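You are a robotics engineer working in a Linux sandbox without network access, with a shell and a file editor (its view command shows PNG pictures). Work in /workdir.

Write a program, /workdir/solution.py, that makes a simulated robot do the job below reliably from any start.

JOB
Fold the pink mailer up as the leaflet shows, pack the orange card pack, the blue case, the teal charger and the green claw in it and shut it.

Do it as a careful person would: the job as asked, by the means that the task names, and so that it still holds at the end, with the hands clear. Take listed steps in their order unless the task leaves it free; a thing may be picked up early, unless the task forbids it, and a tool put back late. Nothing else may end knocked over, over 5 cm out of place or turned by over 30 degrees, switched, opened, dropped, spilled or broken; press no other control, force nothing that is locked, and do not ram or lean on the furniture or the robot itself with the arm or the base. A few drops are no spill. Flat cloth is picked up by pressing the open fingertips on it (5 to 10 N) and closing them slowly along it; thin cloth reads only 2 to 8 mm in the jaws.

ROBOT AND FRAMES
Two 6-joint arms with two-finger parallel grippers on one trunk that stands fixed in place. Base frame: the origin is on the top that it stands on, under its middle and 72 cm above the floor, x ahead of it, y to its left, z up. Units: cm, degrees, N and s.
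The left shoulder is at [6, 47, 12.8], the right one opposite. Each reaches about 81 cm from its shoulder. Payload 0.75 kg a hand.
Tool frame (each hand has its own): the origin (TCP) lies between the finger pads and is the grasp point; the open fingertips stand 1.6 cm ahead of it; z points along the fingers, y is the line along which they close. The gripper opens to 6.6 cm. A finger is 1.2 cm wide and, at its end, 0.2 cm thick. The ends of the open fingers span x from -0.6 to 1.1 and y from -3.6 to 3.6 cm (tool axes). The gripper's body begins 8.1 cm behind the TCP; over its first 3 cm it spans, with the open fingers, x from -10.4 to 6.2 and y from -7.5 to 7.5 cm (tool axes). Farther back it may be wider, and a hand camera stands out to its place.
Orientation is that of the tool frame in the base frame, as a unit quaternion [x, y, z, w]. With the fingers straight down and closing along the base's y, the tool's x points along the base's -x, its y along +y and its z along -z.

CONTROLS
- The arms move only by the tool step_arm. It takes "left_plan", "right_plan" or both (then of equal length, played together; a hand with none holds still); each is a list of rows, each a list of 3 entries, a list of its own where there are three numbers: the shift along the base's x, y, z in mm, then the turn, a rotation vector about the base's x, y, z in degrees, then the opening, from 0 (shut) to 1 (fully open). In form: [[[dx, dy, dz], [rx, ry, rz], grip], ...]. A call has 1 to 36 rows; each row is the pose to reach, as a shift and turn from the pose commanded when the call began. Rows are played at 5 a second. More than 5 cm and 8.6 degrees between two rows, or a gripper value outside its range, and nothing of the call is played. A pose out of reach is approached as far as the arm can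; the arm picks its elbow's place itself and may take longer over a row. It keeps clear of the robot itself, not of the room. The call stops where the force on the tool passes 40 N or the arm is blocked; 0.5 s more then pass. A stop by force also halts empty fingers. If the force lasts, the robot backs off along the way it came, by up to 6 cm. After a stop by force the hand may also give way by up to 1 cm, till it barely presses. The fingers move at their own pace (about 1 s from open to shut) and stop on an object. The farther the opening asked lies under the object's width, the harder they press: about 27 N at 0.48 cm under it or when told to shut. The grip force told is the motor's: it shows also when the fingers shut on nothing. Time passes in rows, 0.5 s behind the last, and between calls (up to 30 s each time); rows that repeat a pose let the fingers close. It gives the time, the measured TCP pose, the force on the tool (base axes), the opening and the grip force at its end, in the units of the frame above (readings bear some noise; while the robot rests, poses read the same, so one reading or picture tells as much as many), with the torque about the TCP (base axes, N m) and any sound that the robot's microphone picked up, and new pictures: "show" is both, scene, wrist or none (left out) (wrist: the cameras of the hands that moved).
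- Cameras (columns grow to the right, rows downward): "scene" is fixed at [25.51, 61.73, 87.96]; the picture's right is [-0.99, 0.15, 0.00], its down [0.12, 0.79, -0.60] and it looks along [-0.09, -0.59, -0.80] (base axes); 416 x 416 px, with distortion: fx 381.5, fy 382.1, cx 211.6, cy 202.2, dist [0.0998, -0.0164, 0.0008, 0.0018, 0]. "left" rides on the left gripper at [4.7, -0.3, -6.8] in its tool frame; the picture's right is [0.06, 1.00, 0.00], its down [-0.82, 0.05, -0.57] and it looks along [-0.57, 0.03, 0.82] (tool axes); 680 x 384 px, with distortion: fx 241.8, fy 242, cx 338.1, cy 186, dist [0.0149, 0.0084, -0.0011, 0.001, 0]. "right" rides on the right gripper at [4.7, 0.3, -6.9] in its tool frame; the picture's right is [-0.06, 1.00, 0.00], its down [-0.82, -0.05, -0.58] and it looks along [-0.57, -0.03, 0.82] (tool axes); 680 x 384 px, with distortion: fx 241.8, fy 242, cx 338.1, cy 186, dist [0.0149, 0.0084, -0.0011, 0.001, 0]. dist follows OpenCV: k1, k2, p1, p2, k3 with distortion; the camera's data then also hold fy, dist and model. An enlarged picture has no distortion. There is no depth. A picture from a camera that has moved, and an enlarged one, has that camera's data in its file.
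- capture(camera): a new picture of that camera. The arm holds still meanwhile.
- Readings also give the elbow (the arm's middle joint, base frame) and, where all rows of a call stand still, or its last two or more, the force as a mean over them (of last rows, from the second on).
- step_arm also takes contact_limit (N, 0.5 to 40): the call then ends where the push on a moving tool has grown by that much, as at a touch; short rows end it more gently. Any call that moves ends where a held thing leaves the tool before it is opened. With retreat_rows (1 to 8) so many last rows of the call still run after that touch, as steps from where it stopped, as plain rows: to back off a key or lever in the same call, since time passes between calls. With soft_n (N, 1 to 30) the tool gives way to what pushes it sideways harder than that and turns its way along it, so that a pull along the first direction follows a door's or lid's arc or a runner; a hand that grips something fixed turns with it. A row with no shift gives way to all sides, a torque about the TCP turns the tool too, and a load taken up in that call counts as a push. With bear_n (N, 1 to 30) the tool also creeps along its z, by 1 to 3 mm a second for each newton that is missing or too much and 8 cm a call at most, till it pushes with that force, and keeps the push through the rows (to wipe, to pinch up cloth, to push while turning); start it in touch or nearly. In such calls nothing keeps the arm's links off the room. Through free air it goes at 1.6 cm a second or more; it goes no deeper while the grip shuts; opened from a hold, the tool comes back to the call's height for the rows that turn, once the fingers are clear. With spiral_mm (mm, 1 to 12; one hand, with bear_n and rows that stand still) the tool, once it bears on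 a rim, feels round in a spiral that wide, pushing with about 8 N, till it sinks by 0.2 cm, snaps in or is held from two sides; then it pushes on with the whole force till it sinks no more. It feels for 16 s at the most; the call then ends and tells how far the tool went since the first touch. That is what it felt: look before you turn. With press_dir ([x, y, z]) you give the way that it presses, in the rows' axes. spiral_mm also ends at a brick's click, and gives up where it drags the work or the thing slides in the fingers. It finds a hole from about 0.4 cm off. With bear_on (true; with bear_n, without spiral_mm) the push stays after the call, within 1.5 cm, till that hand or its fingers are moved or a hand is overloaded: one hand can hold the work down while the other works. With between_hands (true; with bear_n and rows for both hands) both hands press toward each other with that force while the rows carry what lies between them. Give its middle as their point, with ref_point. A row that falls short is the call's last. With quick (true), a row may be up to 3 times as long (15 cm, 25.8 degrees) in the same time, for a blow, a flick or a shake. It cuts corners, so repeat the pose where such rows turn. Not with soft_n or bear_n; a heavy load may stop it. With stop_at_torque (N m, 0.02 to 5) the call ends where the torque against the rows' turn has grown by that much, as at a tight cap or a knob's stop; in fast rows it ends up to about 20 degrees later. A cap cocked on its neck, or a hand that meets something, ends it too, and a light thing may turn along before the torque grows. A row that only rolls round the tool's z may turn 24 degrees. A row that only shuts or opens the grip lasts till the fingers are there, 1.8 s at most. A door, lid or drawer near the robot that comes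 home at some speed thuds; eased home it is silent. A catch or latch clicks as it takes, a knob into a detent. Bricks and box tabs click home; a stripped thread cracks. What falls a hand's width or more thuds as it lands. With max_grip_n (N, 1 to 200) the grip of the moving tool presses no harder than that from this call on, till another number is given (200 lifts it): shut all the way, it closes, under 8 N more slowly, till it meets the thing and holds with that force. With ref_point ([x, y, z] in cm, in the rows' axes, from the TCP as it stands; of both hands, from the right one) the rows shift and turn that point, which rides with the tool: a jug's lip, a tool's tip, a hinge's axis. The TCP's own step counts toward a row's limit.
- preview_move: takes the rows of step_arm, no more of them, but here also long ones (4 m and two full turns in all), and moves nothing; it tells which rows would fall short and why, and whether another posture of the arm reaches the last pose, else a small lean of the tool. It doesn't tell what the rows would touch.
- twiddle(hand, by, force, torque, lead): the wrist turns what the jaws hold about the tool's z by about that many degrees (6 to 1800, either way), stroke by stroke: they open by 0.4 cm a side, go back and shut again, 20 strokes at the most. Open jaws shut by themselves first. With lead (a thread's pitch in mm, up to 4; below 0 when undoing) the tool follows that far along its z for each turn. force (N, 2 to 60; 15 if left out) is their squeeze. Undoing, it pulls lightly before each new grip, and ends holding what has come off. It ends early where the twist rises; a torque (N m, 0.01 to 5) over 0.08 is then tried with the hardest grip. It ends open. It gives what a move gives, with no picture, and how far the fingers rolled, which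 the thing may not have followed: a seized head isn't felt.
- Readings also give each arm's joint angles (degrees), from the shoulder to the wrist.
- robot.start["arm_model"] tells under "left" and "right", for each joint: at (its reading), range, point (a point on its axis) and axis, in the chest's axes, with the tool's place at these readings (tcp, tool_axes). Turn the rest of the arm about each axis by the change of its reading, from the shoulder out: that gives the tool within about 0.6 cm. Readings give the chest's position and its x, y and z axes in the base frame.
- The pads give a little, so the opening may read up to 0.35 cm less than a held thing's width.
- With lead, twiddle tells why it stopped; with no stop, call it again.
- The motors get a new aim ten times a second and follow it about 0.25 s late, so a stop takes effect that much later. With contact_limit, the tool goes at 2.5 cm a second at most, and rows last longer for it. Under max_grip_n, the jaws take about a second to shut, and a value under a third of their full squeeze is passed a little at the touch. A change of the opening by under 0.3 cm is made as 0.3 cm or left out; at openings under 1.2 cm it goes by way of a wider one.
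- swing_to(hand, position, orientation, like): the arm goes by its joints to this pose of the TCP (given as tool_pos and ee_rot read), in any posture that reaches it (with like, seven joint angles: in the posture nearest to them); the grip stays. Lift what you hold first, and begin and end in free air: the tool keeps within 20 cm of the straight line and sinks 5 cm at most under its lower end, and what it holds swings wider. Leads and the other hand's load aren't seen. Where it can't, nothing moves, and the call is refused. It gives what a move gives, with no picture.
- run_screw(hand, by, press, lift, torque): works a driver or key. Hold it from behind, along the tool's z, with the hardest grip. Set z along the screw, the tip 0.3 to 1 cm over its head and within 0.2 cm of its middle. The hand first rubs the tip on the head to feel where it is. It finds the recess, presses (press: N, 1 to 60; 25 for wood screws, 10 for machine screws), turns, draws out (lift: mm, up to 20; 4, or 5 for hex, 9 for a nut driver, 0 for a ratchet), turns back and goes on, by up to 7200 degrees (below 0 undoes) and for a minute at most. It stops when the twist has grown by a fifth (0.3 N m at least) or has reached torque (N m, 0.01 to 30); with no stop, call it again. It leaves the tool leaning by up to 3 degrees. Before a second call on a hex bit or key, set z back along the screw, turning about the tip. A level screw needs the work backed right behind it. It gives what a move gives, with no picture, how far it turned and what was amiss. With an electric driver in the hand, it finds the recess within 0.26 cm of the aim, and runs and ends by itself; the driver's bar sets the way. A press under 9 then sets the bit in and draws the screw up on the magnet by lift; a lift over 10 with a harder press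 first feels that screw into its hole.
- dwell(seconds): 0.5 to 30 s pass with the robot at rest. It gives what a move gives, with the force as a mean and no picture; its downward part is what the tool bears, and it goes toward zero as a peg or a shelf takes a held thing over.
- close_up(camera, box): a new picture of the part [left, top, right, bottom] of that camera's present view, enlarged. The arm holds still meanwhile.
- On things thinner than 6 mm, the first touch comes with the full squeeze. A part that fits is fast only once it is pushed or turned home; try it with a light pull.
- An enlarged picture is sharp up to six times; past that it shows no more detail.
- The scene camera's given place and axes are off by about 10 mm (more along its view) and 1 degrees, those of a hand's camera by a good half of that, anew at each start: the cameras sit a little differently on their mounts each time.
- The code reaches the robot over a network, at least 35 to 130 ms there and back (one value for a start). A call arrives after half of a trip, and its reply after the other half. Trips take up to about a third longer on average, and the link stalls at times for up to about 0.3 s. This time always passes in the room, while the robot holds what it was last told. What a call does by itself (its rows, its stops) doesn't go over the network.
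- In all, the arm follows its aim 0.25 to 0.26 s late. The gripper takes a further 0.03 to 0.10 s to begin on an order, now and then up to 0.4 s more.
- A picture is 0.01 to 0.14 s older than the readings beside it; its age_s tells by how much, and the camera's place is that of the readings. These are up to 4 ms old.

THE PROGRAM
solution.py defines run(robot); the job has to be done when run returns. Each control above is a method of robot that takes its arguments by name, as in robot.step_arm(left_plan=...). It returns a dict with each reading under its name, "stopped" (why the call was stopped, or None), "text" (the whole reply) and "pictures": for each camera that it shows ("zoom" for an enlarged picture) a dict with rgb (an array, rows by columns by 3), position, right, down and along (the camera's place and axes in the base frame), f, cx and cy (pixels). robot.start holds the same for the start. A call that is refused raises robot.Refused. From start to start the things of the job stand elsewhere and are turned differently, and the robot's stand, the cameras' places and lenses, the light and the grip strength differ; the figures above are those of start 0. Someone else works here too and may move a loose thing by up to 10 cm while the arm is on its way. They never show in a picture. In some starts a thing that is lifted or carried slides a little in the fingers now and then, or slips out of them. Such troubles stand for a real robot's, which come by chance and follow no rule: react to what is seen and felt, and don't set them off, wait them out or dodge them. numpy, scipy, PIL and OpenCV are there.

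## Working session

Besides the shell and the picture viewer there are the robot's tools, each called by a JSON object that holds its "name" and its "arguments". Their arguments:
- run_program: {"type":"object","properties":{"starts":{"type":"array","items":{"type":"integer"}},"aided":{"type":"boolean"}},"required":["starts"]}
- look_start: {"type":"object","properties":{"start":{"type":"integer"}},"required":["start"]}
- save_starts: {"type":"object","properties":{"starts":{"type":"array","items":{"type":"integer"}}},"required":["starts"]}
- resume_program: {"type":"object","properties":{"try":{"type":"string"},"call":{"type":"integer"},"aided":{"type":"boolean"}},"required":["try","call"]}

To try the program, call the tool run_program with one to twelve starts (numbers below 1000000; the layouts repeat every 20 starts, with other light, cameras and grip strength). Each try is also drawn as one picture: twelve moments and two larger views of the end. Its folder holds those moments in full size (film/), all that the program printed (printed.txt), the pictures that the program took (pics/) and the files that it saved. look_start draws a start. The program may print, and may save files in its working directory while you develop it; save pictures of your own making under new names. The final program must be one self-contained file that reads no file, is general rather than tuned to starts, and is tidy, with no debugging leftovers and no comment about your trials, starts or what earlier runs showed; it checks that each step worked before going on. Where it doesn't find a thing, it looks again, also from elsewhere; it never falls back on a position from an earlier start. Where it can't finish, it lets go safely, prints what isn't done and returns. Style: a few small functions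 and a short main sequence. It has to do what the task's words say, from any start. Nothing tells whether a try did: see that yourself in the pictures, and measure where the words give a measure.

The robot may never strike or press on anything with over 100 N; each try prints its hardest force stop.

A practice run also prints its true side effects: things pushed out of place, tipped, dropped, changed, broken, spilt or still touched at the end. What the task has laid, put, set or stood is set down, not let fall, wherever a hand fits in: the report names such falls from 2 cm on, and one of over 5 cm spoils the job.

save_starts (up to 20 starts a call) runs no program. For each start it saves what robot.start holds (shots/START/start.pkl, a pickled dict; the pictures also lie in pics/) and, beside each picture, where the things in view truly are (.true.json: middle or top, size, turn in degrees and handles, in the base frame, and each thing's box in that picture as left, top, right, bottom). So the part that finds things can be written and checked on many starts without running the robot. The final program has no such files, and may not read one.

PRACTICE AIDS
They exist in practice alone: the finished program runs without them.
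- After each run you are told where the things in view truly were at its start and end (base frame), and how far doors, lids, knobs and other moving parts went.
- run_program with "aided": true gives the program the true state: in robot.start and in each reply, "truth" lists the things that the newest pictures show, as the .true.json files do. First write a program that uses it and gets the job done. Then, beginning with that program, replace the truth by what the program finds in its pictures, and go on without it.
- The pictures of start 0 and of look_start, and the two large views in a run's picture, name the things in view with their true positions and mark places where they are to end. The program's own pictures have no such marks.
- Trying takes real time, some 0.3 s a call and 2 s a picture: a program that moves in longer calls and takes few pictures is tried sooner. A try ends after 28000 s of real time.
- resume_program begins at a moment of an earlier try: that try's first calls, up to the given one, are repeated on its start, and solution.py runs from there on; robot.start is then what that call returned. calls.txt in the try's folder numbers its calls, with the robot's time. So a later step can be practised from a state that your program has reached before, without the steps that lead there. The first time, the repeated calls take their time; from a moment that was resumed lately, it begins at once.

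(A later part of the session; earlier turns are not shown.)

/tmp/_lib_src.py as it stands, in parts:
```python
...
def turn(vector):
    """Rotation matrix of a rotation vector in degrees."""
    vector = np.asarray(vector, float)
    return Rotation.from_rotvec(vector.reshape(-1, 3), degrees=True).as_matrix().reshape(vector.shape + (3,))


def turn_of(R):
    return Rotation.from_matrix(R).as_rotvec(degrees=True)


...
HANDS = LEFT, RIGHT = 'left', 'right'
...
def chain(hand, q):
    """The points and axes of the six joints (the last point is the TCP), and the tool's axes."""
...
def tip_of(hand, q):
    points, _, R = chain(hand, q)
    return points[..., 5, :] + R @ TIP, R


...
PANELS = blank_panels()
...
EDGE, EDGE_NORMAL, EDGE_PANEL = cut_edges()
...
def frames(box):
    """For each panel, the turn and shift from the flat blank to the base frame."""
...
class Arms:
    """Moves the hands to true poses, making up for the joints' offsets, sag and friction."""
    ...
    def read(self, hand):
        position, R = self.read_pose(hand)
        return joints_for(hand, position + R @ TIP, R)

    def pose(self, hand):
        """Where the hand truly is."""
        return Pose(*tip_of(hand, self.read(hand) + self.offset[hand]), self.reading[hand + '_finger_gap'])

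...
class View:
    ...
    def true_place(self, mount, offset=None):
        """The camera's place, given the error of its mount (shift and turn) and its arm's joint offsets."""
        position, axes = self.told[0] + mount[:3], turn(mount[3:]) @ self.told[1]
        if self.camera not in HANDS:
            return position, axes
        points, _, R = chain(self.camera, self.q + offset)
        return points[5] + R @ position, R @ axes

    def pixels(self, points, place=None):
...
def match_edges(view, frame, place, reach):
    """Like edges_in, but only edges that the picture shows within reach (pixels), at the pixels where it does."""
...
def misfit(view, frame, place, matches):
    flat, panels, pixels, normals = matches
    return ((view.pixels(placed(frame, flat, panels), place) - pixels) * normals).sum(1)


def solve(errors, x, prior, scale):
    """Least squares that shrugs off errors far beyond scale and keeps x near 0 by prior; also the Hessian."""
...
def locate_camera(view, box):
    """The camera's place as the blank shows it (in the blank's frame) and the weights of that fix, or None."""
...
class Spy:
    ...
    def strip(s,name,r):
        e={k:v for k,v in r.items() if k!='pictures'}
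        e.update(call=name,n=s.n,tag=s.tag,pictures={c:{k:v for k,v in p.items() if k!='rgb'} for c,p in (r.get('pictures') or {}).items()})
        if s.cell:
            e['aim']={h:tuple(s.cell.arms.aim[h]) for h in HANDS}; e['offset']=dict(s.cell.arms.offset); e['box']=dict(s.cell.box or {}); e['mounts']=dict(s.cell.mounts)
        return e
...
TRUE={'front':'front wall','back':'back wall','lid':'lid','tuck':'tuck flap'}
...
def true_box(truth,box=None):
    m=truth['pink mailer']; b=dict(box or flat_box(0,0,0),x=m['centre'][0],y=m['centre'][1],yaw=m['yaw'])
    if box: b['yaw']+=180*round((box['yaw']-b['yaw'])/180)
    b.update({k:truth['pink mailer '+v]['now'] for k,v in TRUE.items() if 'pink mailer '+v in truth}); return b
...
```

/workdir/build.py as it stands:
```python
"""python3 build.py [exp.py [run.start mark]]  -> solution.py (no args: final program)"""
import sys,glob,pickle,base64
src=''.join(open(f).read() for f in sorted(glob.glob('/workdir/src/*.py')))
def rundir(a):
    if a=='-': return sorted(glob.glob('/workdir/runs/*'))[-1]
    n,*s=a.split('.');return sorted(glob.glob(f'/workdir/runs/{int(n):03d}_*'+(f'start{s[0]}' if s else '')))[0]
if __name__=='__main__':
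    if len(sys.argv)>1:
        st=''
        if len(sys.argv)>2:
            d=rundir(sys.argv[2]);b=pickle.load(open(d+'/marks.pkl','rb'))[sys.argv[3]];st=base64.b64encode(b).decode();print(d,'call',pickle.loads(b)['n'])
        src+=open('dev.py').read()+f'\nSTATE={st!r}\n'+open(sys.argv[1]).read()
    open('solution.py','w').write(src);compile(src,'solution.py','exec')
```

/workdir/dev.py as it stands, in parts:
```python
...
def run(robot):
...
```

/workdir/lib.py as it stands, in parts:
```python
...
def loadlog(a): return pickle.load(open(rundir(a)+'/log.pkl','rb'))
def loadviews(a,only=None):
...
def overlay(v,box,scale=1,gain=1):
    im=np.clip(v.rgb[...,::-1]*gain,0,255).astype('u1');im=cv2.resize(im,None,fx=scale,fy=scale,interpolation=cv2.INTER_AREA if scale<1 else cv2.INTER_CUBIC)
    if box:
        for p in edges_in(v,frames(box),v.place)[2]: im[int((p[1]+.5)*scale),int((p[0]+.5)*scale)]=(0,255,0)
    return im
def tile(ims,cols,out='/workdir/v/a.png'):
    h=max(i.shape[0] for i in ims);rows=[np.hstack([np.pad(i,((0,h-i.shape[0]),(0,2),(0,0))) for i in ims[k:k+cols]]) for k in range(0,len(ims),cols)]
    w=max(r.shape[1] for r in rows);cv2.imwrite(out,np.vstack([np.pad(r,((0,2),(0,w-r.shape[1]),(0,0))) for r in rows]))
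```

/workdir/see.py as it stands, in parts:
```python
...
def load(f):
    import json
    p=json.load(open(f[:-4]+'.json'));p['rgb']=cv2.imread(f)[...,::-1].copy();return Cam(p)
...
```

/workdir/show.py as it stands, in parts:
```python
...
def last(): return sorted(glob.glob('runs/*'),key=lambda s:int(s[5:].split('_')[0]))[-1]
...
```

{"name": "run_program", "arguments": {"starts": [10,5,19], "aided": true}}

```text
start 10: the program ran to its end; ended at 175 s after 119 calls; force stops 0; side effects: none; picture: runs/016_start10/film.png
truly, at the start (base frame, cm): pink mailer middle [20.0, -2.3, 0.2], turned 107.0 degrees; orange card pack middle [7.5, 32.5, 1.6], turned 94.0 degrees; pink mailer inside top [19.6, -2.4, 0.3], turned 107.0 degrees; blue case middle [16.1, 32.9, 1.6], turned 84.0 degrees; teal charger middle [30.9, 32.7, 1.7], turned 170.0 degrees; green claw middle [23.5, 32.0, 2.4], turned 98.0 degrees; small work board middle [19.0, 32.5, 0.3], turned 90.0 degrees; pink mailer left inner wall middle [26.0, -22.3, 0.2], turned to 0.0 degrees (shut 90.0, open 0.0); pink mailer left wall top middle [25.0, -19.0, 0.2], turned to 0.0 degrees (shut 90.0, open 0.0); pink mailer right inner wall middle [13.9, 17.7, 0.2], turned to 0.0 degrees (shut 90.0, open 0.0); pink mailer left outer wall middle [24.0, -15.7, 0.2], turned to 0.0 degrees (shut 90.0, open 0.0); pink mailer right front ear middle [25.3, 13.4, 0.2], turned to -0.0 degrees (shut 90.0, open 0.0); pink mailer left front ear middle [33.1, -12.4, 0.2], turned to -0.0 degrees (shut 90.0, open 0.0); pink mailer right wall top middle [14.9, 14.4, 0.2], turned to 0.0 degrees (shut 90.0, open 0.0); pink mailer left back ear middle [14.6, -18.0, 0.2], turned to 0.0 degrees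 (shut 90.0, open 0.0); pink mailer right outer wall middle [15.9, 11.1, 0.2], turned to 0.0 degrees (shut 90.0, open 0.0)
truly, at the end (base frame, cm): pink mailer middle [19.8, -2.3, 0.2], turned 107.0 degrees; orange card pack middle [7.5, 32.5, 1.6], turned 94.0 degrees; pink mailer inside top [19.4, -2.4, 0.3], turned 107.0 degrees; blue case middle [16.1, 32.9, 1.6], turned 84.0 degrees; teal charger middle [30.9, 32.7, 1.7], turned 170.0 degrees; green claw middle [23.5, 32.0, 2.4], turned 98.0 degrees; small work board middle [19.0, 32.5, 0.3], turned 90.0 degrees; pink mailer left inner wall middle [25.8, -22.3, 0.2], turned to -0.0 degrees (shut 90.0, open 0.0); pink mailer left wall top middle [24.8, -19.0, 0.2], turned to 0.0 degrees (shut 90.0, open 0.0); pink mailer left outer wall middle [23.8, -15.7, 0.2], turned to 0.0 degrees (shut 90.0, open 0.0); pink mailer right front ear middle [25.1, 13.4, 0.2], turned to 0.0 degrees (shut 90.0, open 0.0); pink mailer left back ear middle [14.4, -18.0, 0.2], turned to 0.0 degrees (shut 90.0, open 0.0); pink mailer right inner wall middle [13.7, 17.7, 0.2], turned to -0.0 degrees (shut 90.0, open 0.0); pink mailer left front ear middle [32.9, -12.4, 0.2], turned to 0.0 degrees (shut 90.0, open 0.0); pink mailer right wall top middle [14.7, 14.4, 0.2], turned to 0.0 degrees (shut 90.0, open 0.0)
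truly, parts that move: pink mailer left inner wall turns from 90 (shut) to 0 (open) degrees: 0 at the start, 0 to 0 on the way, -0 at the end; pink mailer left wall top turns from 90 (shut) to 0 (open) degrees: 0 at the start, 0 to 0 on the way, 0 at the end; pink mailer right inner wall turns from 90 (shut) to 0 (open) degrees: 0 at the start, 0 to 0 on the way, -0 at the end; pink mailer left outer wall turns from 90 (shut) to 0 (open) degrees: 0 at the start, 0 to 0 on the way, 0 at the end; pink mailer right front ear turns from 90 (shut) to 0 (open) degrees: -0 at the start, -0 to -0 on the way, 0 at the end; pink mailer left front ear turns from 90 (shut) to 0 (open) degrees: -0 at the start, -0 to -0 on the way, 0 at the end; pink mailer right wall top turns from 90 (shut) to 0 (open) degrees: 0 at the start, 0 to 0 on the way, 0 at the end; pink mailer left back ear turns from 90 (shut) to 0 (open) degrees: 0 at the start, 0 to 0 on the way, 0 at the end
[ 19.75  -2.13 106.5 ] [20.0, -2.3, 0.2] 107.0

start 5: the program ran to its end; ended at 194 s after 120 calls; force stops 0; side effects: none; picture: runs/016_start5/film.png
truly, at the start (base frame, cm): pink mailer middle [17.8, -19.4, 0.2], turned 64.0 degrees; orange card pack middle [32.4, 13.5, 1.6], turned 47.0 degrees; pink mailer inside top [17.5, -19.2, 0.3], turned 64.0 degrees; blue case middle [38.6, 7.4, 1.6], turned 37.0 degrees; teal charger middle [48.5, -3.4, 1.7], turned 123.0 degrees; green claw middle [42.9, 1.5, 2.4], turned 51.0 degrees; small work board middle [40.2, 5.1, 0.3], turned 43.0 degrees; pink mailer front wall middle [26.7, -23.6, 0.2], turned to 0.0 degrees (shut 90.0, open 0.0); pink mailer right inner wall middle [26.8, -0.5, 0.2], turned to 0.0 degrees (shut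 90.0, open 0.0); pink mailer right front ear middle [32.4, -11.4, 0.2], turned to -0.0 degrees (shut 90.0, open 0.0); pink mailer right wall top middle [25.4, -3.6, 0.2], turned to 0.0 degrees (shut 90.0, open 0.0); pink mailer right outer wall middle [23.9, -6.8, 0.2], turned to 0.0 degrees (shut 90.0, open 0.0); pink mailer right back ear middle [14.9, -3.1, 0.2], turned to 0.0 degrees (shut 90.0, open 0.0); pink mailer left outer wall middle [11.8, -32.0, 0.2], turned to 0.0 degrees (shut 90.0, open 0.0); pink mailer left wall top middle [10.3, -35.2, 0.2], turned to 0.0 degrees (shut 90.0, open 0.0); pink mailer back wall middle [9.0, -15.2, 0.2], turned to -0.0 degrees (shut 90.0, open 0.0)
truly, at the end (base frame, cm): pink mailer middle [17.6, -18.4, 0.2], turned 65.0 degrees; orange card pack middle [32.4, 13.5, 1.6], turned 47.0 degrees; pink mailer inside top [17.3, -18.2, 0.3], turned 65.0 degrees; blue case middle [38.6, 7.4, 1.6], turned 37.0 degrees; teal charger middle [48.5, -3.4, 1.7], turned 123.0 degrees; green claw middle [42.9, 1.5, 2.4], turned 51.0 degrees; pink mailer left front ear middle [20.7, -34.7, 0.2], turned to 0.3 degrees (shut 90.0, open 0.0); pink mailer left inner wall middle [8.8, -37.3, 0.2], turned to -0.0 degrees (shut 90.0, open 0.0); pink mailer left wall top middle [10.2, -34.2, 0.2], turned to -0.1 degrees (shut 90.0, open 0.0); pink mailer front wall middle [26.5, -22.5, 0.2], turned to 0.1 degrees (shut 90.0, open 0.0); pink mailer left outer wall middle [11.7, -31.1, 0.2], turned to 0.0 degrees (shut 90.0, open 0.0); pink mailer left back ear middle [3.2, -26.5, 0.2], turned to 0.0 degrees (shut 90.0, open 0.0); pink mailer right front ear middle [32.1, -10.3, 0.2], turned to 0.1 degrees (shut 90.0, open 0.0)
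truly, parts that move: pink mailer front wall turns from 90 (shut) to 0 (open) degrees: 0 at the start, 0 to 0.1 on the way, 0.1 at the end; pink mailer right inner wall turns from 90 (shut) to 0 (open) degrees: 0 at the start, 0 to 0 on the way, 0 at the end; pink mailer right front ear turns from 90 (shut) to 0 (open) degrees: -0 at the start, -0 to 0.1 on the way, 0.1 at the end; pink mailer right wall top turns from 90 (shut) to 0 (open) degrees: 0 at the start, 0 to 0 on the way, -0 at the end; pink mailer right outer wall turns from 90 (shut) to 0 (open) degrees: 0 at the start, 0 to 0 on the way, 0 at the end; pink mailer right back ear turns from 90 (shut) to 0 (open) degrees: 0 at the start, 0 to 0.2 on the way, 0.2 at the end; pink mailer left outer wall turns from 90 (shut) to 0 (open) degrees: 0 at the start, 0 to 0.1 on the way, 0 at the end; pink mailer left wall top turns from 90 (shut) to 0 (open) degrees: 0 at the start, -0.1 to 0 on the way, -0.1 at the end
[ 18.13 -19.16  64.71] [17.8, -19.4, 0.2] 64.0

start 19: the program ran to its end; ended at 180 s after 119 calls; force stops 0; side effects: odds mailer is still touched; picture: runs/016_start19/film.png
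truly, at the start (base frame, cm): pink mailer middle [12.6, -27.7, 0.2], turned 59.0 degrees; orange card pack middle [12.7, 21.9, 1.6], turned 50.0 degrees; pink mailer inside top [12.2, -27.5, 0.3], turned 59.0 degrees; blue case middle [19.2, 16.2, 1.6], turned 40.0 degrees; teal charger middle [29.8, 5.9, 1.7], turned 126.0 degrees; green claw middle [24.0, 10.5, 2.4], turned 54.0 degrees; small work board middle [21.0, 13.9, 0.3], turned 46.0 degrees; pink mailer right inner wall middle [23.3, -9.8, 0.2], turned to 0.0 degrees (shut 90.0, open 0.0); pink mailer right front ear middle [27.8, -21.1, 0.2], turned to -0.0 degrees (shut 90.0, open 0.0); pink mailer right wall top middle [21.6, -12.7, 0.2], turned to 0.0 degrees (shut 90.0, open 0.0); pink mailer front wall middle [21.0, -32.7, 0.2], turned to 0.0 degrees (shut 90.0, open 0.0); pink mailer right outer wall middle [19.8, -15.7, 0.2], turned to 0.0 degrees (shut 90.0, open 0.0); pink mailer right back ear middle [11.2, -11.2, 0.2], turned to 0.0 degrees (shut 90.0, open 0.0); pink mailer left front ear middle [14.0, -44.2, 0.2], turned to -0.0 degrees (shut 90.0, open 0.0); pink mailer right lid wing middle [2.0, -7.3, 0.2], turned to 0.0 degrees (shut 90.0, open 0.0); tote bag middle [20.5, -0.7, -19.4]
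truly, at the end (base frame, cm): pink mailer middle [32.7, 46.9, 16.3], turned -151.0 degrees; orange card pack middle [12.7, 21.9, 1.6], turned 50.0 degrees; pink mailer inside top [33.0, 46.9, 16.6], turned -151.0 degrees; blue case middle [19.2, 16.2, 1.6], turned 40.0 degrees; teal charger middle [29.8, 5.9, 1.7], turned 126.0 degrees; green claw middle [24.0, 10.5, 2.4], turned 54.0 degrees; pink mailer back wall middle [40.0, 44.3, 22.3], turned to -1.1 degrees (shut 90.0, open 0.0); pink mailer right back ear middle [30.9, 39.5, 31.1], turned to -0.2 degrees (shut 90.0, open 0.0); pink mailer right outer wall middle [23.4, 41.8, 25.5], turned to -0.2 degrees (shut 90.0, open 0.0); pink mailer lid middle [47.2, 41.7, 28.1], turned to 0.0 degrees (shut 90.0, open 0.0); pink mailer front wall middle [25.4, 49.4, 10.3], turned to 0.1 degrees (shut 90.0, open 0.0); pink mailer left back ear middle [48.8, 49.2, 13.4], turned to -0.7 degrees (shut 90.0, open 0.0); pink mailer left outer wall middle [42.0, 51.9, 7.1], turned to -1.7 degrees (shut 90.0, open 0.0); pink mailer left lid wing middle [55.3, 46.0, 20.3], turned to 0.0 degrees (shut 90.0, open 0.0); pink mailer left wall top middle [44.3, 53.0, 4.8], turned to -0.0 degrees (shut 90.0, open 0.0); pink mailer left front ear middle [34.4, 54.3, 1.5], turned to 0.3 degrees (shut 90.0, open 0.0)
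truly, parts that move: pink mailer right inner wall turns from 90 (shut) to 0 (open) degrees: 0 at the start, 0 to 0 on the way, -0 at the end; pink mailer right front ear turns from 90 (shut) to 0 (open) degrees: -0 at the start, -0 to 0.1 on the way, 0.1 at the end; pink mailer right wall top turns from 90 (shut) to 0 (open) degrees: 0 at the start, 0 to 0 on the way, -0 at the end; pink mailer front wall turns from 90 (shut) to 0 (open) degrees: 0 at the start, 0 to 0.1 on the way, 0.1 at the end; pink mailer right outer wall turns from 90 (shut) to 0 (open) degrees: 0 at the start, -0.2 to 0.1 on the way, -0.2 at the end; pink mailer right back ear turns from 90 (shut) to 0 (open) degrees: 0 at the start, -0.2 to 0.1 on the way, -0.2 at the end; pink mailer left front ear turns from 90 (shut) to 0 (open) degrees: -0 at the start, -0 to 0.3 on the way, 0.3 at the end; pink mailer right lid wing turns from 90 (shut) to 0 (open) degrees: 0 at the start, -4.7 to 0 on the way, -0.9 at the end
[ 12.9  -27.72  59.17] [12.6, -27.7, 0.2] 59.0
```

```bash
cd /workdir && cat > sh.py <<'E'
"""python3 sh.py run what [from [to]]: l,r hands (true tip in box frame), t truth"""
exec(open('/workdir/lib.py').read())
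def f(v,n=1): return ' '.join(f'%.{n}f'%x for x in v)
def short(n): return ''.join(w[0] for w in n.split())+(n[-1] if n[-1] in '+-' else n[1])
what=sys.argv[2];lo=int(sys.argv[3]) if len(sys.argv)>3 else 0;hi=int(sys.argv[4]) if len(sys.argv)>4 else 9999;truth={}
for e in (loadlog(sys.argv[1]) if sys.argv[1]!='s' else pickle.load(open('/workdir/sim/log.pkl','rb'))):
    now={t['name']:t for t in e.get('truth',[])};truth.update(now)
    if 'left_tool_pos' not in e or 'aim' not in e or not lo<=e['n']<=hi or (not e['tag'] and not e['stopped']): continue
    b=true_box(truth,e['box']) if 'pink mailer' in truth and 'e' not in what else e['box'];Rb=turn(b['yaw']*Z);c=np.array([b['x'],b['y'],0]);o=''
    A=Arms.__new__(Arms);A.reading=e;A.offset=e['offset']
    for h in HANDS:
        if h[0] in what:
            p=A.pose(h);a=tip_of(h,e['aim'][h][0])[0]
            o+=f"|{h[0]} {f((p.tip-c)@Rb,2 if '2' in what else 1)} e {f((p.tip-a)@Rb,2 if '2' in what else 1)} F {f(np.array(e[h+'_wrist_force'])@Rb,0)} g{p.gap:.1f}"
    if 't' in what:
        o+=' '+' '.join(f"{short(k)}{b[k]:.0f}" for k,v in TRUE.items() if 'pink mailer '+v in now and abs(b[k])>1.5)+f" M{f([b['x'],b['y']])} {b['yaw']:.0f}"+(f" tilt{truth['pink mailer']['tilt']}" if truth['pink mailer']['tilt'] else '')
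    snd=[l for l in e.get('text','').split('\n') if 'click' in l or 'sound' in l or 'thud' in l]
    print(e['n'],e['tag'],(e['stopped'] or '')[:70],o,*snd)
E
python3 sh.py 16.19 l2t | grep left; python3 sh.py 16.19 r2t | grep right;  for s in 5 10; do python3 sh.py 16.$s l2t | grep 'touch left'; python3 sh.py 16.$s r2t | grep 'touch right'; done
cat > t3.py <<'E'
exec(open('lib.py').read())
V=[v for v in loadviews('16.19') if 'left' in v.e['tag']]
tile([overlay(v,v.e['box'],.6 if v.camera!='scene' else .8,1.3) for v in V],4)
E
python3 t3.py
```

```text
82 tip left  |l 5.00 3.32 4.17 e 0.03 0.04 0.17 F 15 9 3 g6.6  M12.6 -27.7 59
83 tip left  |l 4.75 3.46 1.61 e -0.22 0.17 0.11 F -5 -2 4 g6.6  M12.6 -27.7 59
86 touch left  |l 4.74 3.38 0.74 e -0.23 0.10 0.44 F -4 -3 12 g6.6  M12.6 -27.7 59
88 touch left  |l 4.80 3.42 0.69 e -0.17 0.14 0.39 F -13 -8 22 g6.6  M12.6 -27.7 59
90 touch left  |l 4.84 3.25 4.83 e -0.13 -0.03 -0.17 F 3 0 -7 g6.6  M12.6 -27.7 59
91 tip left  |l 4.86 3.18 6.76 e -0.11 -0.10 0.04 F -2 -3 -7 g6.6  M12.6 -27.7 59
92 tip left  |l 4.91 3.27 4.46 e -0.05 -0.02 0.23 F -4 -3 6 g6.6  M12.6 -27.7 59
95 touch left  |l 4.94 3.42 3.01 e -0.03 0.14 -0.02 F -14 -8 11 g6.4  M12.6 -27.7 59
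97 touch left  |l 5.01 3.50 2.87 e 0.04 0.21 -0.16 F -13 -10 18 g6.2  M12.6 -27.7 59
99 touch left  |l 4.95 3.23 7.13 e -0.13 0.12 -0.59 F 1 2 -11 g6.6 ba-7 li-3 w+-5 M12.4 -27.7 59 tilt4
100 touch left  |l -0.67 0.45 23.58 e -0.02 -0.12 0.13 F 9 -6 4 g6.6 o--2 M33.0 46.8 28 tilt64
101 tip right  |r -56.94 -60.69 3.98 e 0.19 -0.15 -0.02 F 7 5 -0 g6.6 o--2 M32.9 46.9 28 tilt64
102 tip right  |r -57.03 -60.69 1.49 e 0.01 -0.11 -0.01 F 1 -3 7 g6.6 o--2 M32.8 46.9 28 tilt64
105 touch right  |r -57.20 -60.78 0.17 e -0.16 -0.19 -0.13 F -0 -2 6 g6.6 o--2 M32.8 46.9 28 tilt64
107 touch right  |r -57.22 -60.79 0.15 e -0.17 -0.20 -0.15 F 0 -1 7 g6.6 o--2 M32.8 46.9 28 tilt64
109 touch right  |r -56.63 -60.22 5.39 e 0.42 0.36 0.39 F 2 1 -8 g6.6 o--2 M32.8 46.9 28 tilt64
110 tip right  |r -57.67 -59.49 4.99 e 0.34 0.14 0.99 F -0 2 5 g6.6 o--2 M32.7 46.9 29 tilt64
111 tip right  |r -57.68 -59.50 4.98 e 0.33 0.12 3.48 F -0 1 4 g6.6 o--2 M32.7 46.9 29 tilt64
114 touch right  |r -57.70 -59.52 4.95 e 0.31 0.11 4.65 F -0 0 4 g6.6 o--2 M32.7 46.9 29 tilt64
116 touch right  |r -57.70 -59.53 4.94 e 0.30 0.10 4.64 F -0 1 3 g6.6 o--2 M32.7 46.9 29 tilt64
118 touch right  |r -56.70 -58.76 10.25 e 1.31 0.87 5.25 F 2 1 -7 g6.6 o--2 M32.7 46.9 29 tilt64
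119 touch right  |r -44.53 -81.03 28.59 e 1.47 0.84 5.14 F -6 4 -6 g6.6 o--2 M32.7 46.9 29 tilt64
86 touch left  |l 5.12 3.30 0.58 e -0.07 -0.07 0.28 F -10 -8 14 g6.6  M17.8 -19.4 64
88 touch left  |l 5.15 3.31 0.56 e -0.04 -0.05 0.26 F -9 -8 19 g6.6  M17.8 -19.4 64
90 touch left  |l 4.70 3.02 4.90 e -0.01 -0.00 -0.10 F -0 0 -7 g6.6  M17.8 -18.8 65
95 touch left  |l 4.80 3.11 2.01 e 0.10 0.09 -0.07 F -8 -5 14 g6.5  M17.8 -18.8 65
97 touch left  |l 4.91 3.18 1.94 e 0.20 0.16 -0.14 F -13 -8 20 g6.2  M17.8 -18.8 65
99 touch left  |l 4.29 2.74 6.82 e -0.00 0.02 0.04 F -0 -1 -6 g6.6  M17.7 -18.3 65
100 touch left  |l 64.19 11.55 23.10 e -1.10 -2.94 -0.35 F 3 -10 4 g6.6  M17.7 -18.3 65
101 touch left  |l 65.34 14.24 23.39 e 0.05 -0.25 -0.06 F 3 -10 4 g6.6  M17.7 -18.3 65
106 touch right  |r -6.65 -0.85 0.30 e -0.06 0.06 0.00 F -8 0 23 g6.6  M17.7 -18.3 65
108 touch right  |r -6.65 -0.86 0.29 e -0.05 0.05 -0.01 F 4 3 35 g6.6  M17.7 -18.3 65
110 touch right  |r -6.54 -1.00 5.12 e 0.02 -0.00 0.12 F 1 0 -7 g6.6  M17.6 -18.3 65
115 touch right  |r -6.64 -1.12 0.29 e -0.08 -0.12 -0.01 F -4 1 19 g6.6  M17.6 -18.3 65
117 touch right  |r -6.63 -1.13 0.29 e -0.08 -0.13 -0.01 F 7 1 29 g6.6  M17.6 -18.3 65
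119 touch right  |r -6.32 -1.15 5.07 e 0.15 -0.19 0.07 F 2 -1 -9 g6.6  M17.6 -18.4 65
120 touch right  |r -19.82 -25.38 23.60 e -0.06 -0.10 0.15 F 1 -1 -6 g6.6  M17.6 -18.4 65
86 touch left  |l 6.29 0.28 0.21 e 0.05 0.23 -0.09 F -3 -0 12 g6.6  M20.0 -2.3 107
88 touch left  |l 6.28 0.27 0.19 e 0.04 0.22 -0.11 F -9 1 21 g6.6  M20.0 -2.3 107
90 touch left  |l 6.00 0.21 5.19 e -0.12 0.23 0.19 F -0 -0 -7 g6.6  M19.9 -2.2 107
95 touch left  |l 6.17 0.12 0.21 e 0.06 0.14 -0.09 F -5 -0 14 g6.5  M19.9 -2.2 107
97 touch left  |l 6.18 0.12 0.21 e 0.07 0.14 -0.09 F -8 -1 21 g6.6  M19.9 -2.2 107
99 touch left  |l 5.87 0.18 5.09 e -0.05 0.14 0.09 F -2 -0 -7 g6.6  M19.9 -2.0 107
100 touch left  |l 43.31 -26.05 23.48 e 0.04 0.00 0.03 F -3 -8 4 g6.6  M19.9 -2.0 107
105 touch right  |r -5.02 3.56 0.31 e 0.03 0.02 0.01 F 4 -3 15 g6.6  M19.9 -2.0 107
107 touch right  |r -5.01 3.58 0.30 e 0.04 0.03 -0.00 F 4 -4 25 g6.6  M19.9 -2.0 107
109 touch right  |r -5.05 3.44 4.95 e -0.07 0.02 -0.05 F 1 1 -8 g6.6  M19.8 -2.1 107
114 touch right  |r -5.08 3.27 0.33 e -0.10 -0.15 0.03 F 2 -1 13 g6.6  M19.8 -2.1 107
116 touch right  |r -5.07 3.28 0.33 e -0.09 -0.13 0.03 F 6 -4 22 g6.6  M19.8 -2.1 107
118 touch right  |r -4.92 3.16 4.89 e -0.12 -0.20 -0.11 F 0 2 -8 g6.6  M19.8 -2.3 107
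119 touch right  |r -46.43 1.24 23.52 e -0.06 -0.00 0.07 F -3 -10 5 g6.6  M19.8 -2.3 107
```

View /workdir/v/a.png

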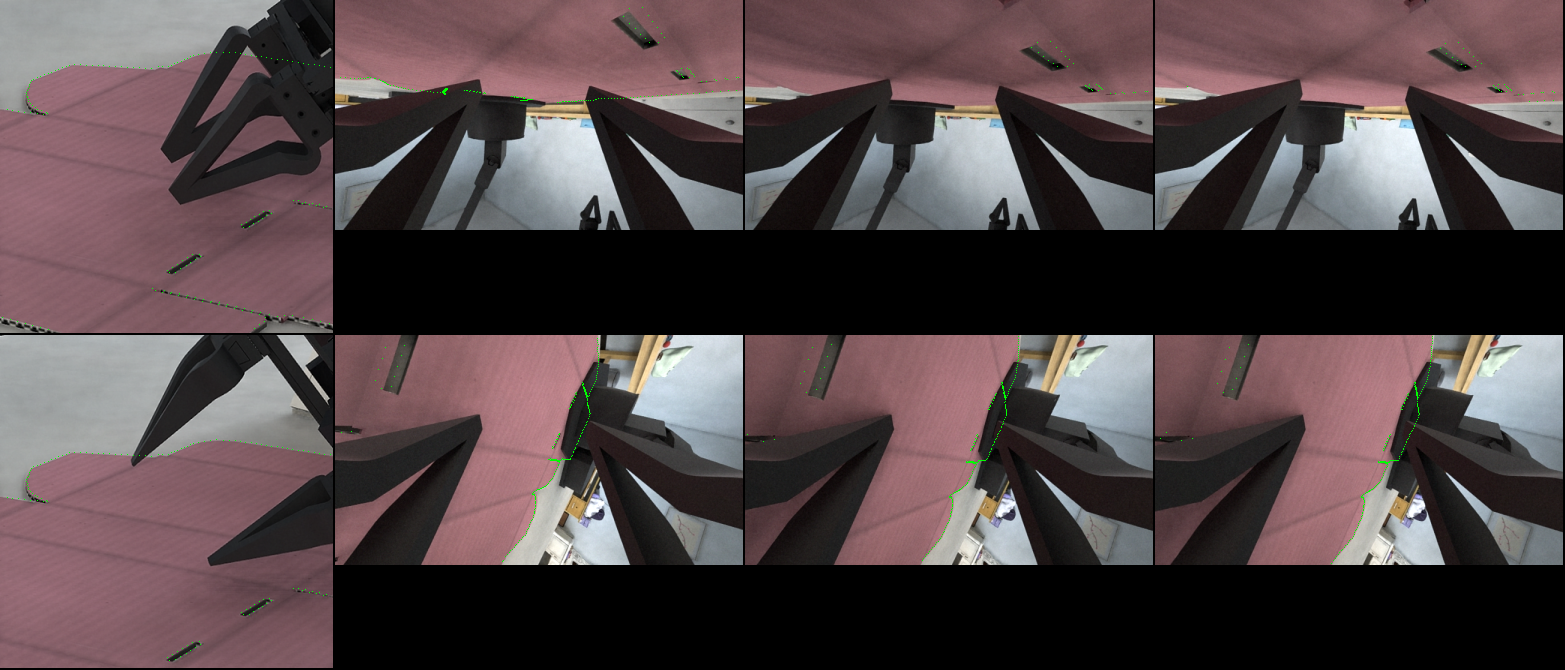

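```bash
cd /workdir && ls runs/016_start19/film; python3 - <<'E'
import cv2
im=cv2.imread('/workdir/runs/016_start19/film.png');print(im.shape)
cv2.imwrite('/workdir/v/a.png',im[400:])
E
```

```text
00_0s.png
01_8s.png
02_26s.png
03_42s.png
04_61s.png
05_78s.png
06_94s.png
07_105s.png
08_118s.png
09_140s.png
10_169s.png
11_180s.png
(1000, 1280, 3)
```

View /workdir/v/a.png

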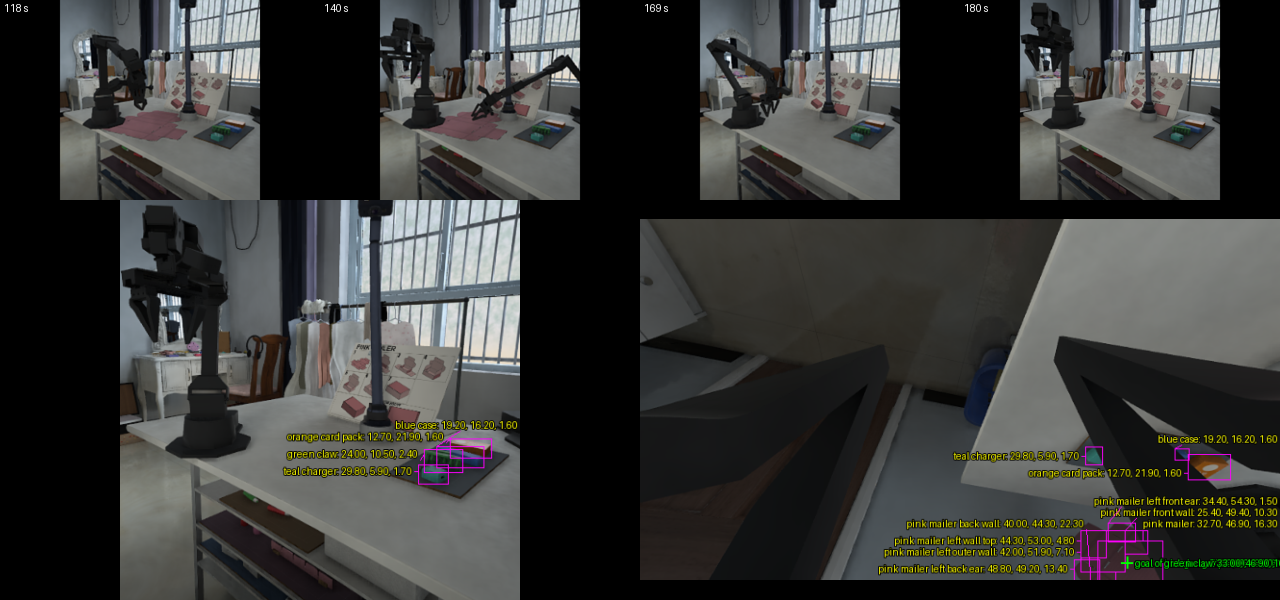

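```bash
cd /workdir && cat > t3.py <<'E'
exec(open('lib.py').read())
L=loadlog('16.19')
flat={'pink mailer':(0,0),'front wall':(0,-9.78),'back wall':(0,9.81),'lid':(0,19.45)}
for s,n in((1,'right'),(-1,'left')):
    flat.update({n+' outer wall':(s*14,0),n+' inner wall':(s*20.92,0),n+' wall top':(s*17.5,0),n+' front ear':(s*13.49,-9.67),n+' back ear':(s*13.49,9.67),n+' lid wing':(s*12.06,19.6)})
for e in L:
    if e['n'] in(97,99,100,101,119):
        P=[(t['centre'],[*flat[k],.15]) for t in e['truth'] if (k:=t['name'].replace('pink mailer ','')) in flat and (e['n']!=99 or not any(w in k for w in('lid','back')))]
        a,b=np.array(P).transpose(1,0,2);R,rs=Rotation.align_vectors(a-a.mean(0),b-b.mean(0))
        A=Arms.__new__(Arms);A.reading=e;A.offset=e['offset'];p=A.pose(LEFT)
        print(e['n'],round(rs,2),[R.inv().apply(p.tip+p.R@o-a.mean(0))+b.mean(0) for o in([0,3.4,0],[0,-3.4,0],[4.4,0,-8.4],[0,7.5,-9.7],[0,-7.5,-9.7])],R.inv().apply(p.R[:,2]))
E
python3 t3.py
```

```text
97 0.15 [array([3.33, 2.25, 5.54]), array([6.65, 4.66, 0.11]), array([13.  ,  3.86,  7.89]), array([ 7.59,  5.37, 14.65]), array([14.9 , 10.68,  2.68])] [-0.64 -0.47 -0.6 ]
99 0.13 [array([3.6 , 2.27, 5.94]), array([6.64, 4.47, 0.27]), array([13.36,  3.95,  7.76]), array([ 8.28,  5.72, 14.72]), array([15.01, 10.57,  2.22])] [-0.67 -0.49 -0.55]
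100 0.23 [array([3.98, 2.87, 6.53]), array([6.44, 4.71, 0.46]), array([13.85,  4.72,  7.28]), array([ 9.45,  6.92, 14.57]), array([14.88, 10.97,  1.19])] [-0.72 -0.53 -0.45]
101 0.23 [array([4.  , 2.87, 6.54]), array([6.45, 4.68, 0.46]), array([13.87,  4.72,  7.27]), array([ 9.48,  6.94, 14.55]), array([14.89, 10.94,  1.15])] [-0.72 -0.53 -0.45]
119 0.24 [array([4.01, 2.87, 6.53]), array([6.47, 4.68, 0.45]), array([13.89,  4.69,  7.26]), array([ 9.51,  6.92, 14.55]), array([14.92, 10.92,  1.14])] [-0.72 -0.53 -0.45]
```

```bash
cd /workdir
cat > an3.py <<'E'
exec(open('lib.py').read())
import os
for run_ in ('16.10','16.5','16.19'):
    V=loadviews(run_)[1:];last=V[-1].e
    keep=V[:25]+[v for v in V[25:] if v.camera==LEFT][:1]
    fx=[]
    for v in keep:
        v.place=v.true_place(last['mounts'][v.camera],last['offset'].get(v.camera));f=locate_camera(v,last['box'])
        if f: fx.append((v,f))
    print(run_,len(fx),'off',np.degrees(last['offset'][LEFT]),np.degrees(last['offset'][RIGHT]),'\n mounts',*last['mounts'].values())
    box=last['box'];L={e['n']:e for e in loadlog(run_)}
    for v,f in fx:
        if v.camera in HANDS:
            points,axes,R=chain(v.camera,v.q);W=(8.8,points[2],2),(5.9,points[4],4),(8.8,(points[4]+points[5])/2,6)
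            v.g=sum(-w/100*np.cross(axes,at-points)[:,2]*(np.arange(6)<j) for w,at,j in W)
    def model(x,v,mode,tip=False):
        k=HANDS.index(v.camera);e=x[33:]
        dq=np.radians(x[3+6*k:9+6*k])
        if 'g' in mode: dq=dq+np.radians(e[:6])*v.g*[0,.3,.3,1,1,0]
        if 's' in mode: dq=dq+np.radians(e[12+6*k:18+6*k])*(v.q-[1-2*(1-k),0,1.7,0,1,0])
        m=x[15+6*k:21+6*k];p,R=v.true_place(m,dq)
        if 'b' in mode: p=p+e[6+3*k:9+3*k]*.3
        return p,R
    for mode in('','g','b','s','gbs'):
        def errs(x,raw=False):
            R=turn((box['yaw']+x[2])*Z);c=np.array([box['x']+x[0],box['y']+x[1],0]);o=[]
            for v,(pos,ax,w) in fx:
                pl=model(x,v,mode) if v.camera in HANDS else v.true_place(x[27:33])
                d=np.r_[R@pos+c-pl[0],turn_of(R@ax@pl[1].T)];o.append(d if raw else w@d)
            return np.array(o) if raw else np.concatenate(o)
        prior=np.r_[9,9,9,[2,1,1,4,3,4]*2,[.6,.6,.6,.6,.6,.4]*2,1.5,1.5,1.5,1,1,1,[1]*24];x=np.zeros(len(prior))
        for sc in 30,10,4,2,2: x,H=solve(errs,x,prior*sc,sc)
        r=errs(x,1)[1:];print(' ',mode,'chi',np.sqrt((errs(x)**2).mean()).round(2),'rms',np.sqrt((r**2).mean(0)),'box',x[:3]+[box['x'],box['y'],box['yaw']],x[33:][x[33:]!=0] if mode!='gbs' else '')
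E
python3 an3.py
```

```text
16.10 26 off [-1.19  0.21  0.15  2.87 -0.28 -0.  ] [-0.99 -0.03 -0.15  2.07  1.77 -0.99] 
 mounts [ 0.33 -0.14 -0.18  0.52 -0.01  0.03] [ 1.12 -0.13 -0.3  -0.36  0.23  0.01] [ 0.76 -0.14  0.6  -0.34 -0.03 -0.6 ]
   chi 0.9 rms [0.08 0.06 0.07 0.11 0.15 0.08] box [ 19.74  -2.12 106.5 ] []
  g chi 0.86 rms [0.08 0.06 0.06 0.12 0.13 0.08] box [ 19.77  -2.12 106.51] [-0.02  0.29 -0.1  -0.06]
  b chi 0.84 rms [0.08 0.05 0.06 0.11 0.14 0.08] box [ 19.76  -2.08 106.58] [-0.28 -0.25 -0.17  0.19  0.26 -0.01]
  s chi 0.8 rms [0.08 0.06 0.06 0.11 0.13 0.08] box [ 19.79  -2.12 106.49] [-0.15 -0.27 -0.13 -0.   -0.01  0.01  0.01  0.03  0.06  0.21  0.05 -0.01]
  gbs chi 0.72 rms [0.07 0.05 0.06 0.1  0.12 0.07] box [ 19.75  -2.09 106.57] 
16.5 26 off [-0.77  0.45 -0.67  2.85  0.21 -0.45] [ 0.27 -0.02 -0.11  0.63 -1.34  3.62] 
 mounts [-0.27  0.51  0.74  0.02 -0.27 -0.04] [-0.44  0.19 -0.52 -0.23 -0.14  0.02] [-0.11 -0.69 -0.42  0.59  0.8   0.42]
   chi 1.12 rms [0.09 0.1  0.08 0.19 0.17 0.08] box [ 18.12 -19.16  64.73] []
  g chi 1.05 rms [0.09 0.09 0.07 0.17 0.14 0.08] box [ 18.13 -19.16  64.71] [-0.04 -0.36  0.33  0.12]
  b chi 1.01 rms [0.09 0.1  0.08 0.18 0.16 0.08] box [ 18.14 -19.06  64.7 ] [ 0.05 -0.29 -1.34 -0.04  0.36  0.19]
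  s chi 0.95 rms [0.08 0.1  0.08 0.19 0.14 0.07] box [ 18.15 -19.25  64.65] [-0.4  -0.16  0.06 -0.16 -0.02  0.01 -0.01 -0.01 -0.13 -0.29 -0.05  0.02]
  gbs chi 0.87 rms [0.07 0.09 0.07 0.17 0.14 0.08] box [ 18.15 -19.11  64.67] 
16.19 25 off [ 0.83  0.36  0.19 -1.    0.    1.66] [ 1.01 -0.06  0.05 -2.3  -1.25  1.43] 
 mounts [-0.26  0.22  0.37 -0.27 -0.05  0.02] [-0.55 -0.44  0.23  0.38  0.07  0.04] [ 1.46 -0.16  0.12  0.74  1.2   0.62]
   chi 1.41 rms [0.14 0.12 0.14 0.23 0.34 0.15] box [ 12.9  -27.72  59.14] []
  g chi 1.4 rms [0.14 0.12 0.14 0.22 0.34 0.15] box [ 12.87 -27.73  59.13] [ 0.06 -0.04  0.21  0.21]
  b chi 1.4 rms [0.14 0.12 0.14 0.23 0.34 0.15] box [ 12.84 -27.74  59.06] [ 0.12  0.05  0.21 -0.31 -0.01 -0.03]
  s chi 1.21 rms [0.13 0.1  0.14 0.21 0.31 0.14] box [ 12.84 -27.77  59.18] [-0.24 -0.05 -0.19  0.31 -0.07 -0.01  0.05 -0.14 -0.21 -0.36 -0.27  0.01]
  gbs chi 1.18 rms [0.13 0.09 0.13 0.22 0.3  0.14] box [ 12.77 -27.77  59.09] 
```

```bash
cd /workdir && cat > an4.py <<'E'
exec(open('lib.py').read())
acc={};ims=[]
names=list(PANELS)
for run_ in ('16.10','16.5','16.19'):
    V=loadviews(run_)[1:];last=V[-1].e;box=last['box'];fr=frames(box)
    for v in V[:25]:
        v.place=v.true_place(last['mounts'][v.camera],last['offset'].get(v.camera));f=locate_camera(v,box)
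        if not f: continue
        pl=(fr[0][0]@f[0]+fr[1][0],fr[0][0]@f[1]);m=match_edges(v,fr,pl,3);r=misfit(v,fr,pl,m)
        idx=cdist(m[0][:,:2],EDGE[:,:2]).argmin(1);r2=misfit(v,fr,pl,(m[0]+EDGE_NORMAL[idx]*.05,*m[1:]));k=(r2-r)/.05
        for i,a,b in zip(idx,r,k):
            if b>5: acc.setdefault((names[EDGE_PANEL[i]].strip('+-'),round(float(abs(EDGE_NORMAL[i,0])*(np.sign(EDGE_NORMAL[i,0]*EDGE[i,0]))),1),round(float(EDGE_NORMAL[i,1]*np.sign(EDGE[i,1])),1),abs(EDGE[i,0])>24),[]).append(-a/b)
    for v in V[25:]:
        if v.camera=='scene' and not(run_=='16.19' and 'right' in v.e['tag']):
            h=v.e['tag'].split()[1];A=Arms.__new__(Arms);A.reading=v.reading;A.offset=v.e['offset'];p=A.pose(h)
            im=overlay(v,None,1,150/np.percentile(v.rgb,90))
            for s in(1,-1):
                q=v.pixels(p.tip+np.array([[-.6,s*3.3,0],[.6,s*3.3,0],[.6,s*3.5,0],[-.6,s*3.5,0]])@p.R.T)
                cv2.polylines(im,[np.int32(q*16)],True,(0,255,0),1,cv2.LINE_AA,4)
            c=np.clip(v.pixels(p.tip).astype(int),140,276);ims.append(im[c[1]-140:c[1]+140,c[0]-140:c[0]+140])
for k,v in sorted(acc.items()): print(k[:3],'tab' if k[3] else '',len(v),np.median(v).round(3),end='; ')
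tile(ims,5)
E
python3 an4.py
```

```text
('back', 0.0, 1.0)  43 -0.002; ('back', 1.0, 0.0)  13 0.012; ('back ear', 0.0, -1.0)  614 -0.058; ('back ear', 0.1, 1.0)  490 -0.016; ('back ear', 0.5, 0.9)  315 0.009; ('back ear', 0.7, -0.7)  55 -0.039; ('back ear', 1.0, 0.0)  456 0.002; ('floor', -1.0, 0.0)  945 -0.015; ('floor', 0.0, -1.0)  150 -0.027; ('floor', 0.0, 1.0)  158 -0.031; ('floor', 1.0, 0.0)  1028 -0.042; ('front', -1.0, 0.3)  92 0.006; ('front', -0.6, 0.8)  112 -0.017; ('front', 0.0, 1.0)  2264 -0.01; ('front', 1.0, -0.0)  23 0.032; ('front ear', 0.0, -1.0)  646 -0.083; ('front ear', 0.1, 1.0)  765 -0.009; ('front ear', 0.5, 0.9)  447 0.011; ('front ear', 0.7, -0.7)  63 -0.047; ('front ear', 1.0, -0.0)  552 0.002; ('inner', 0.1, 1.0)  1530 0.01; ('inner', 1.0, -0.0)  587 0.009; ('inner', 1.0, -0.0) tab 348 0.016; ('lid', 0.0, 1.0)  8 -0.015; ('lid', 1.0, 0.0)  18 0.006; ('outer', 0.0, 1.0)  1424 -0.073; ('outer', 1.0, -0.0)  53 0.018; ('top', 0.0, 1.0)  125 -0.026; ('tuck', 0.0, 1.0)  133 -0.017; ('tuck', 0.4, 0.9)  19 0.048; ('tuck', 0.9, 0.4)  36 0.037; ('tuck', 1.0, 0.0)  137 0.009; ('wing', 0.3, -1.0)  102 0.03; ('wing', 0.3, 0.9)  145 0.011; ('wing', 0.6, -0.8)  242 0.159; ('wing', 0.8, -0.6)  273 0.147; ('wing', 0.9, -0.5)  332 0.113; ('wing', 1.0, 0.0)  276 0.015; 
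```

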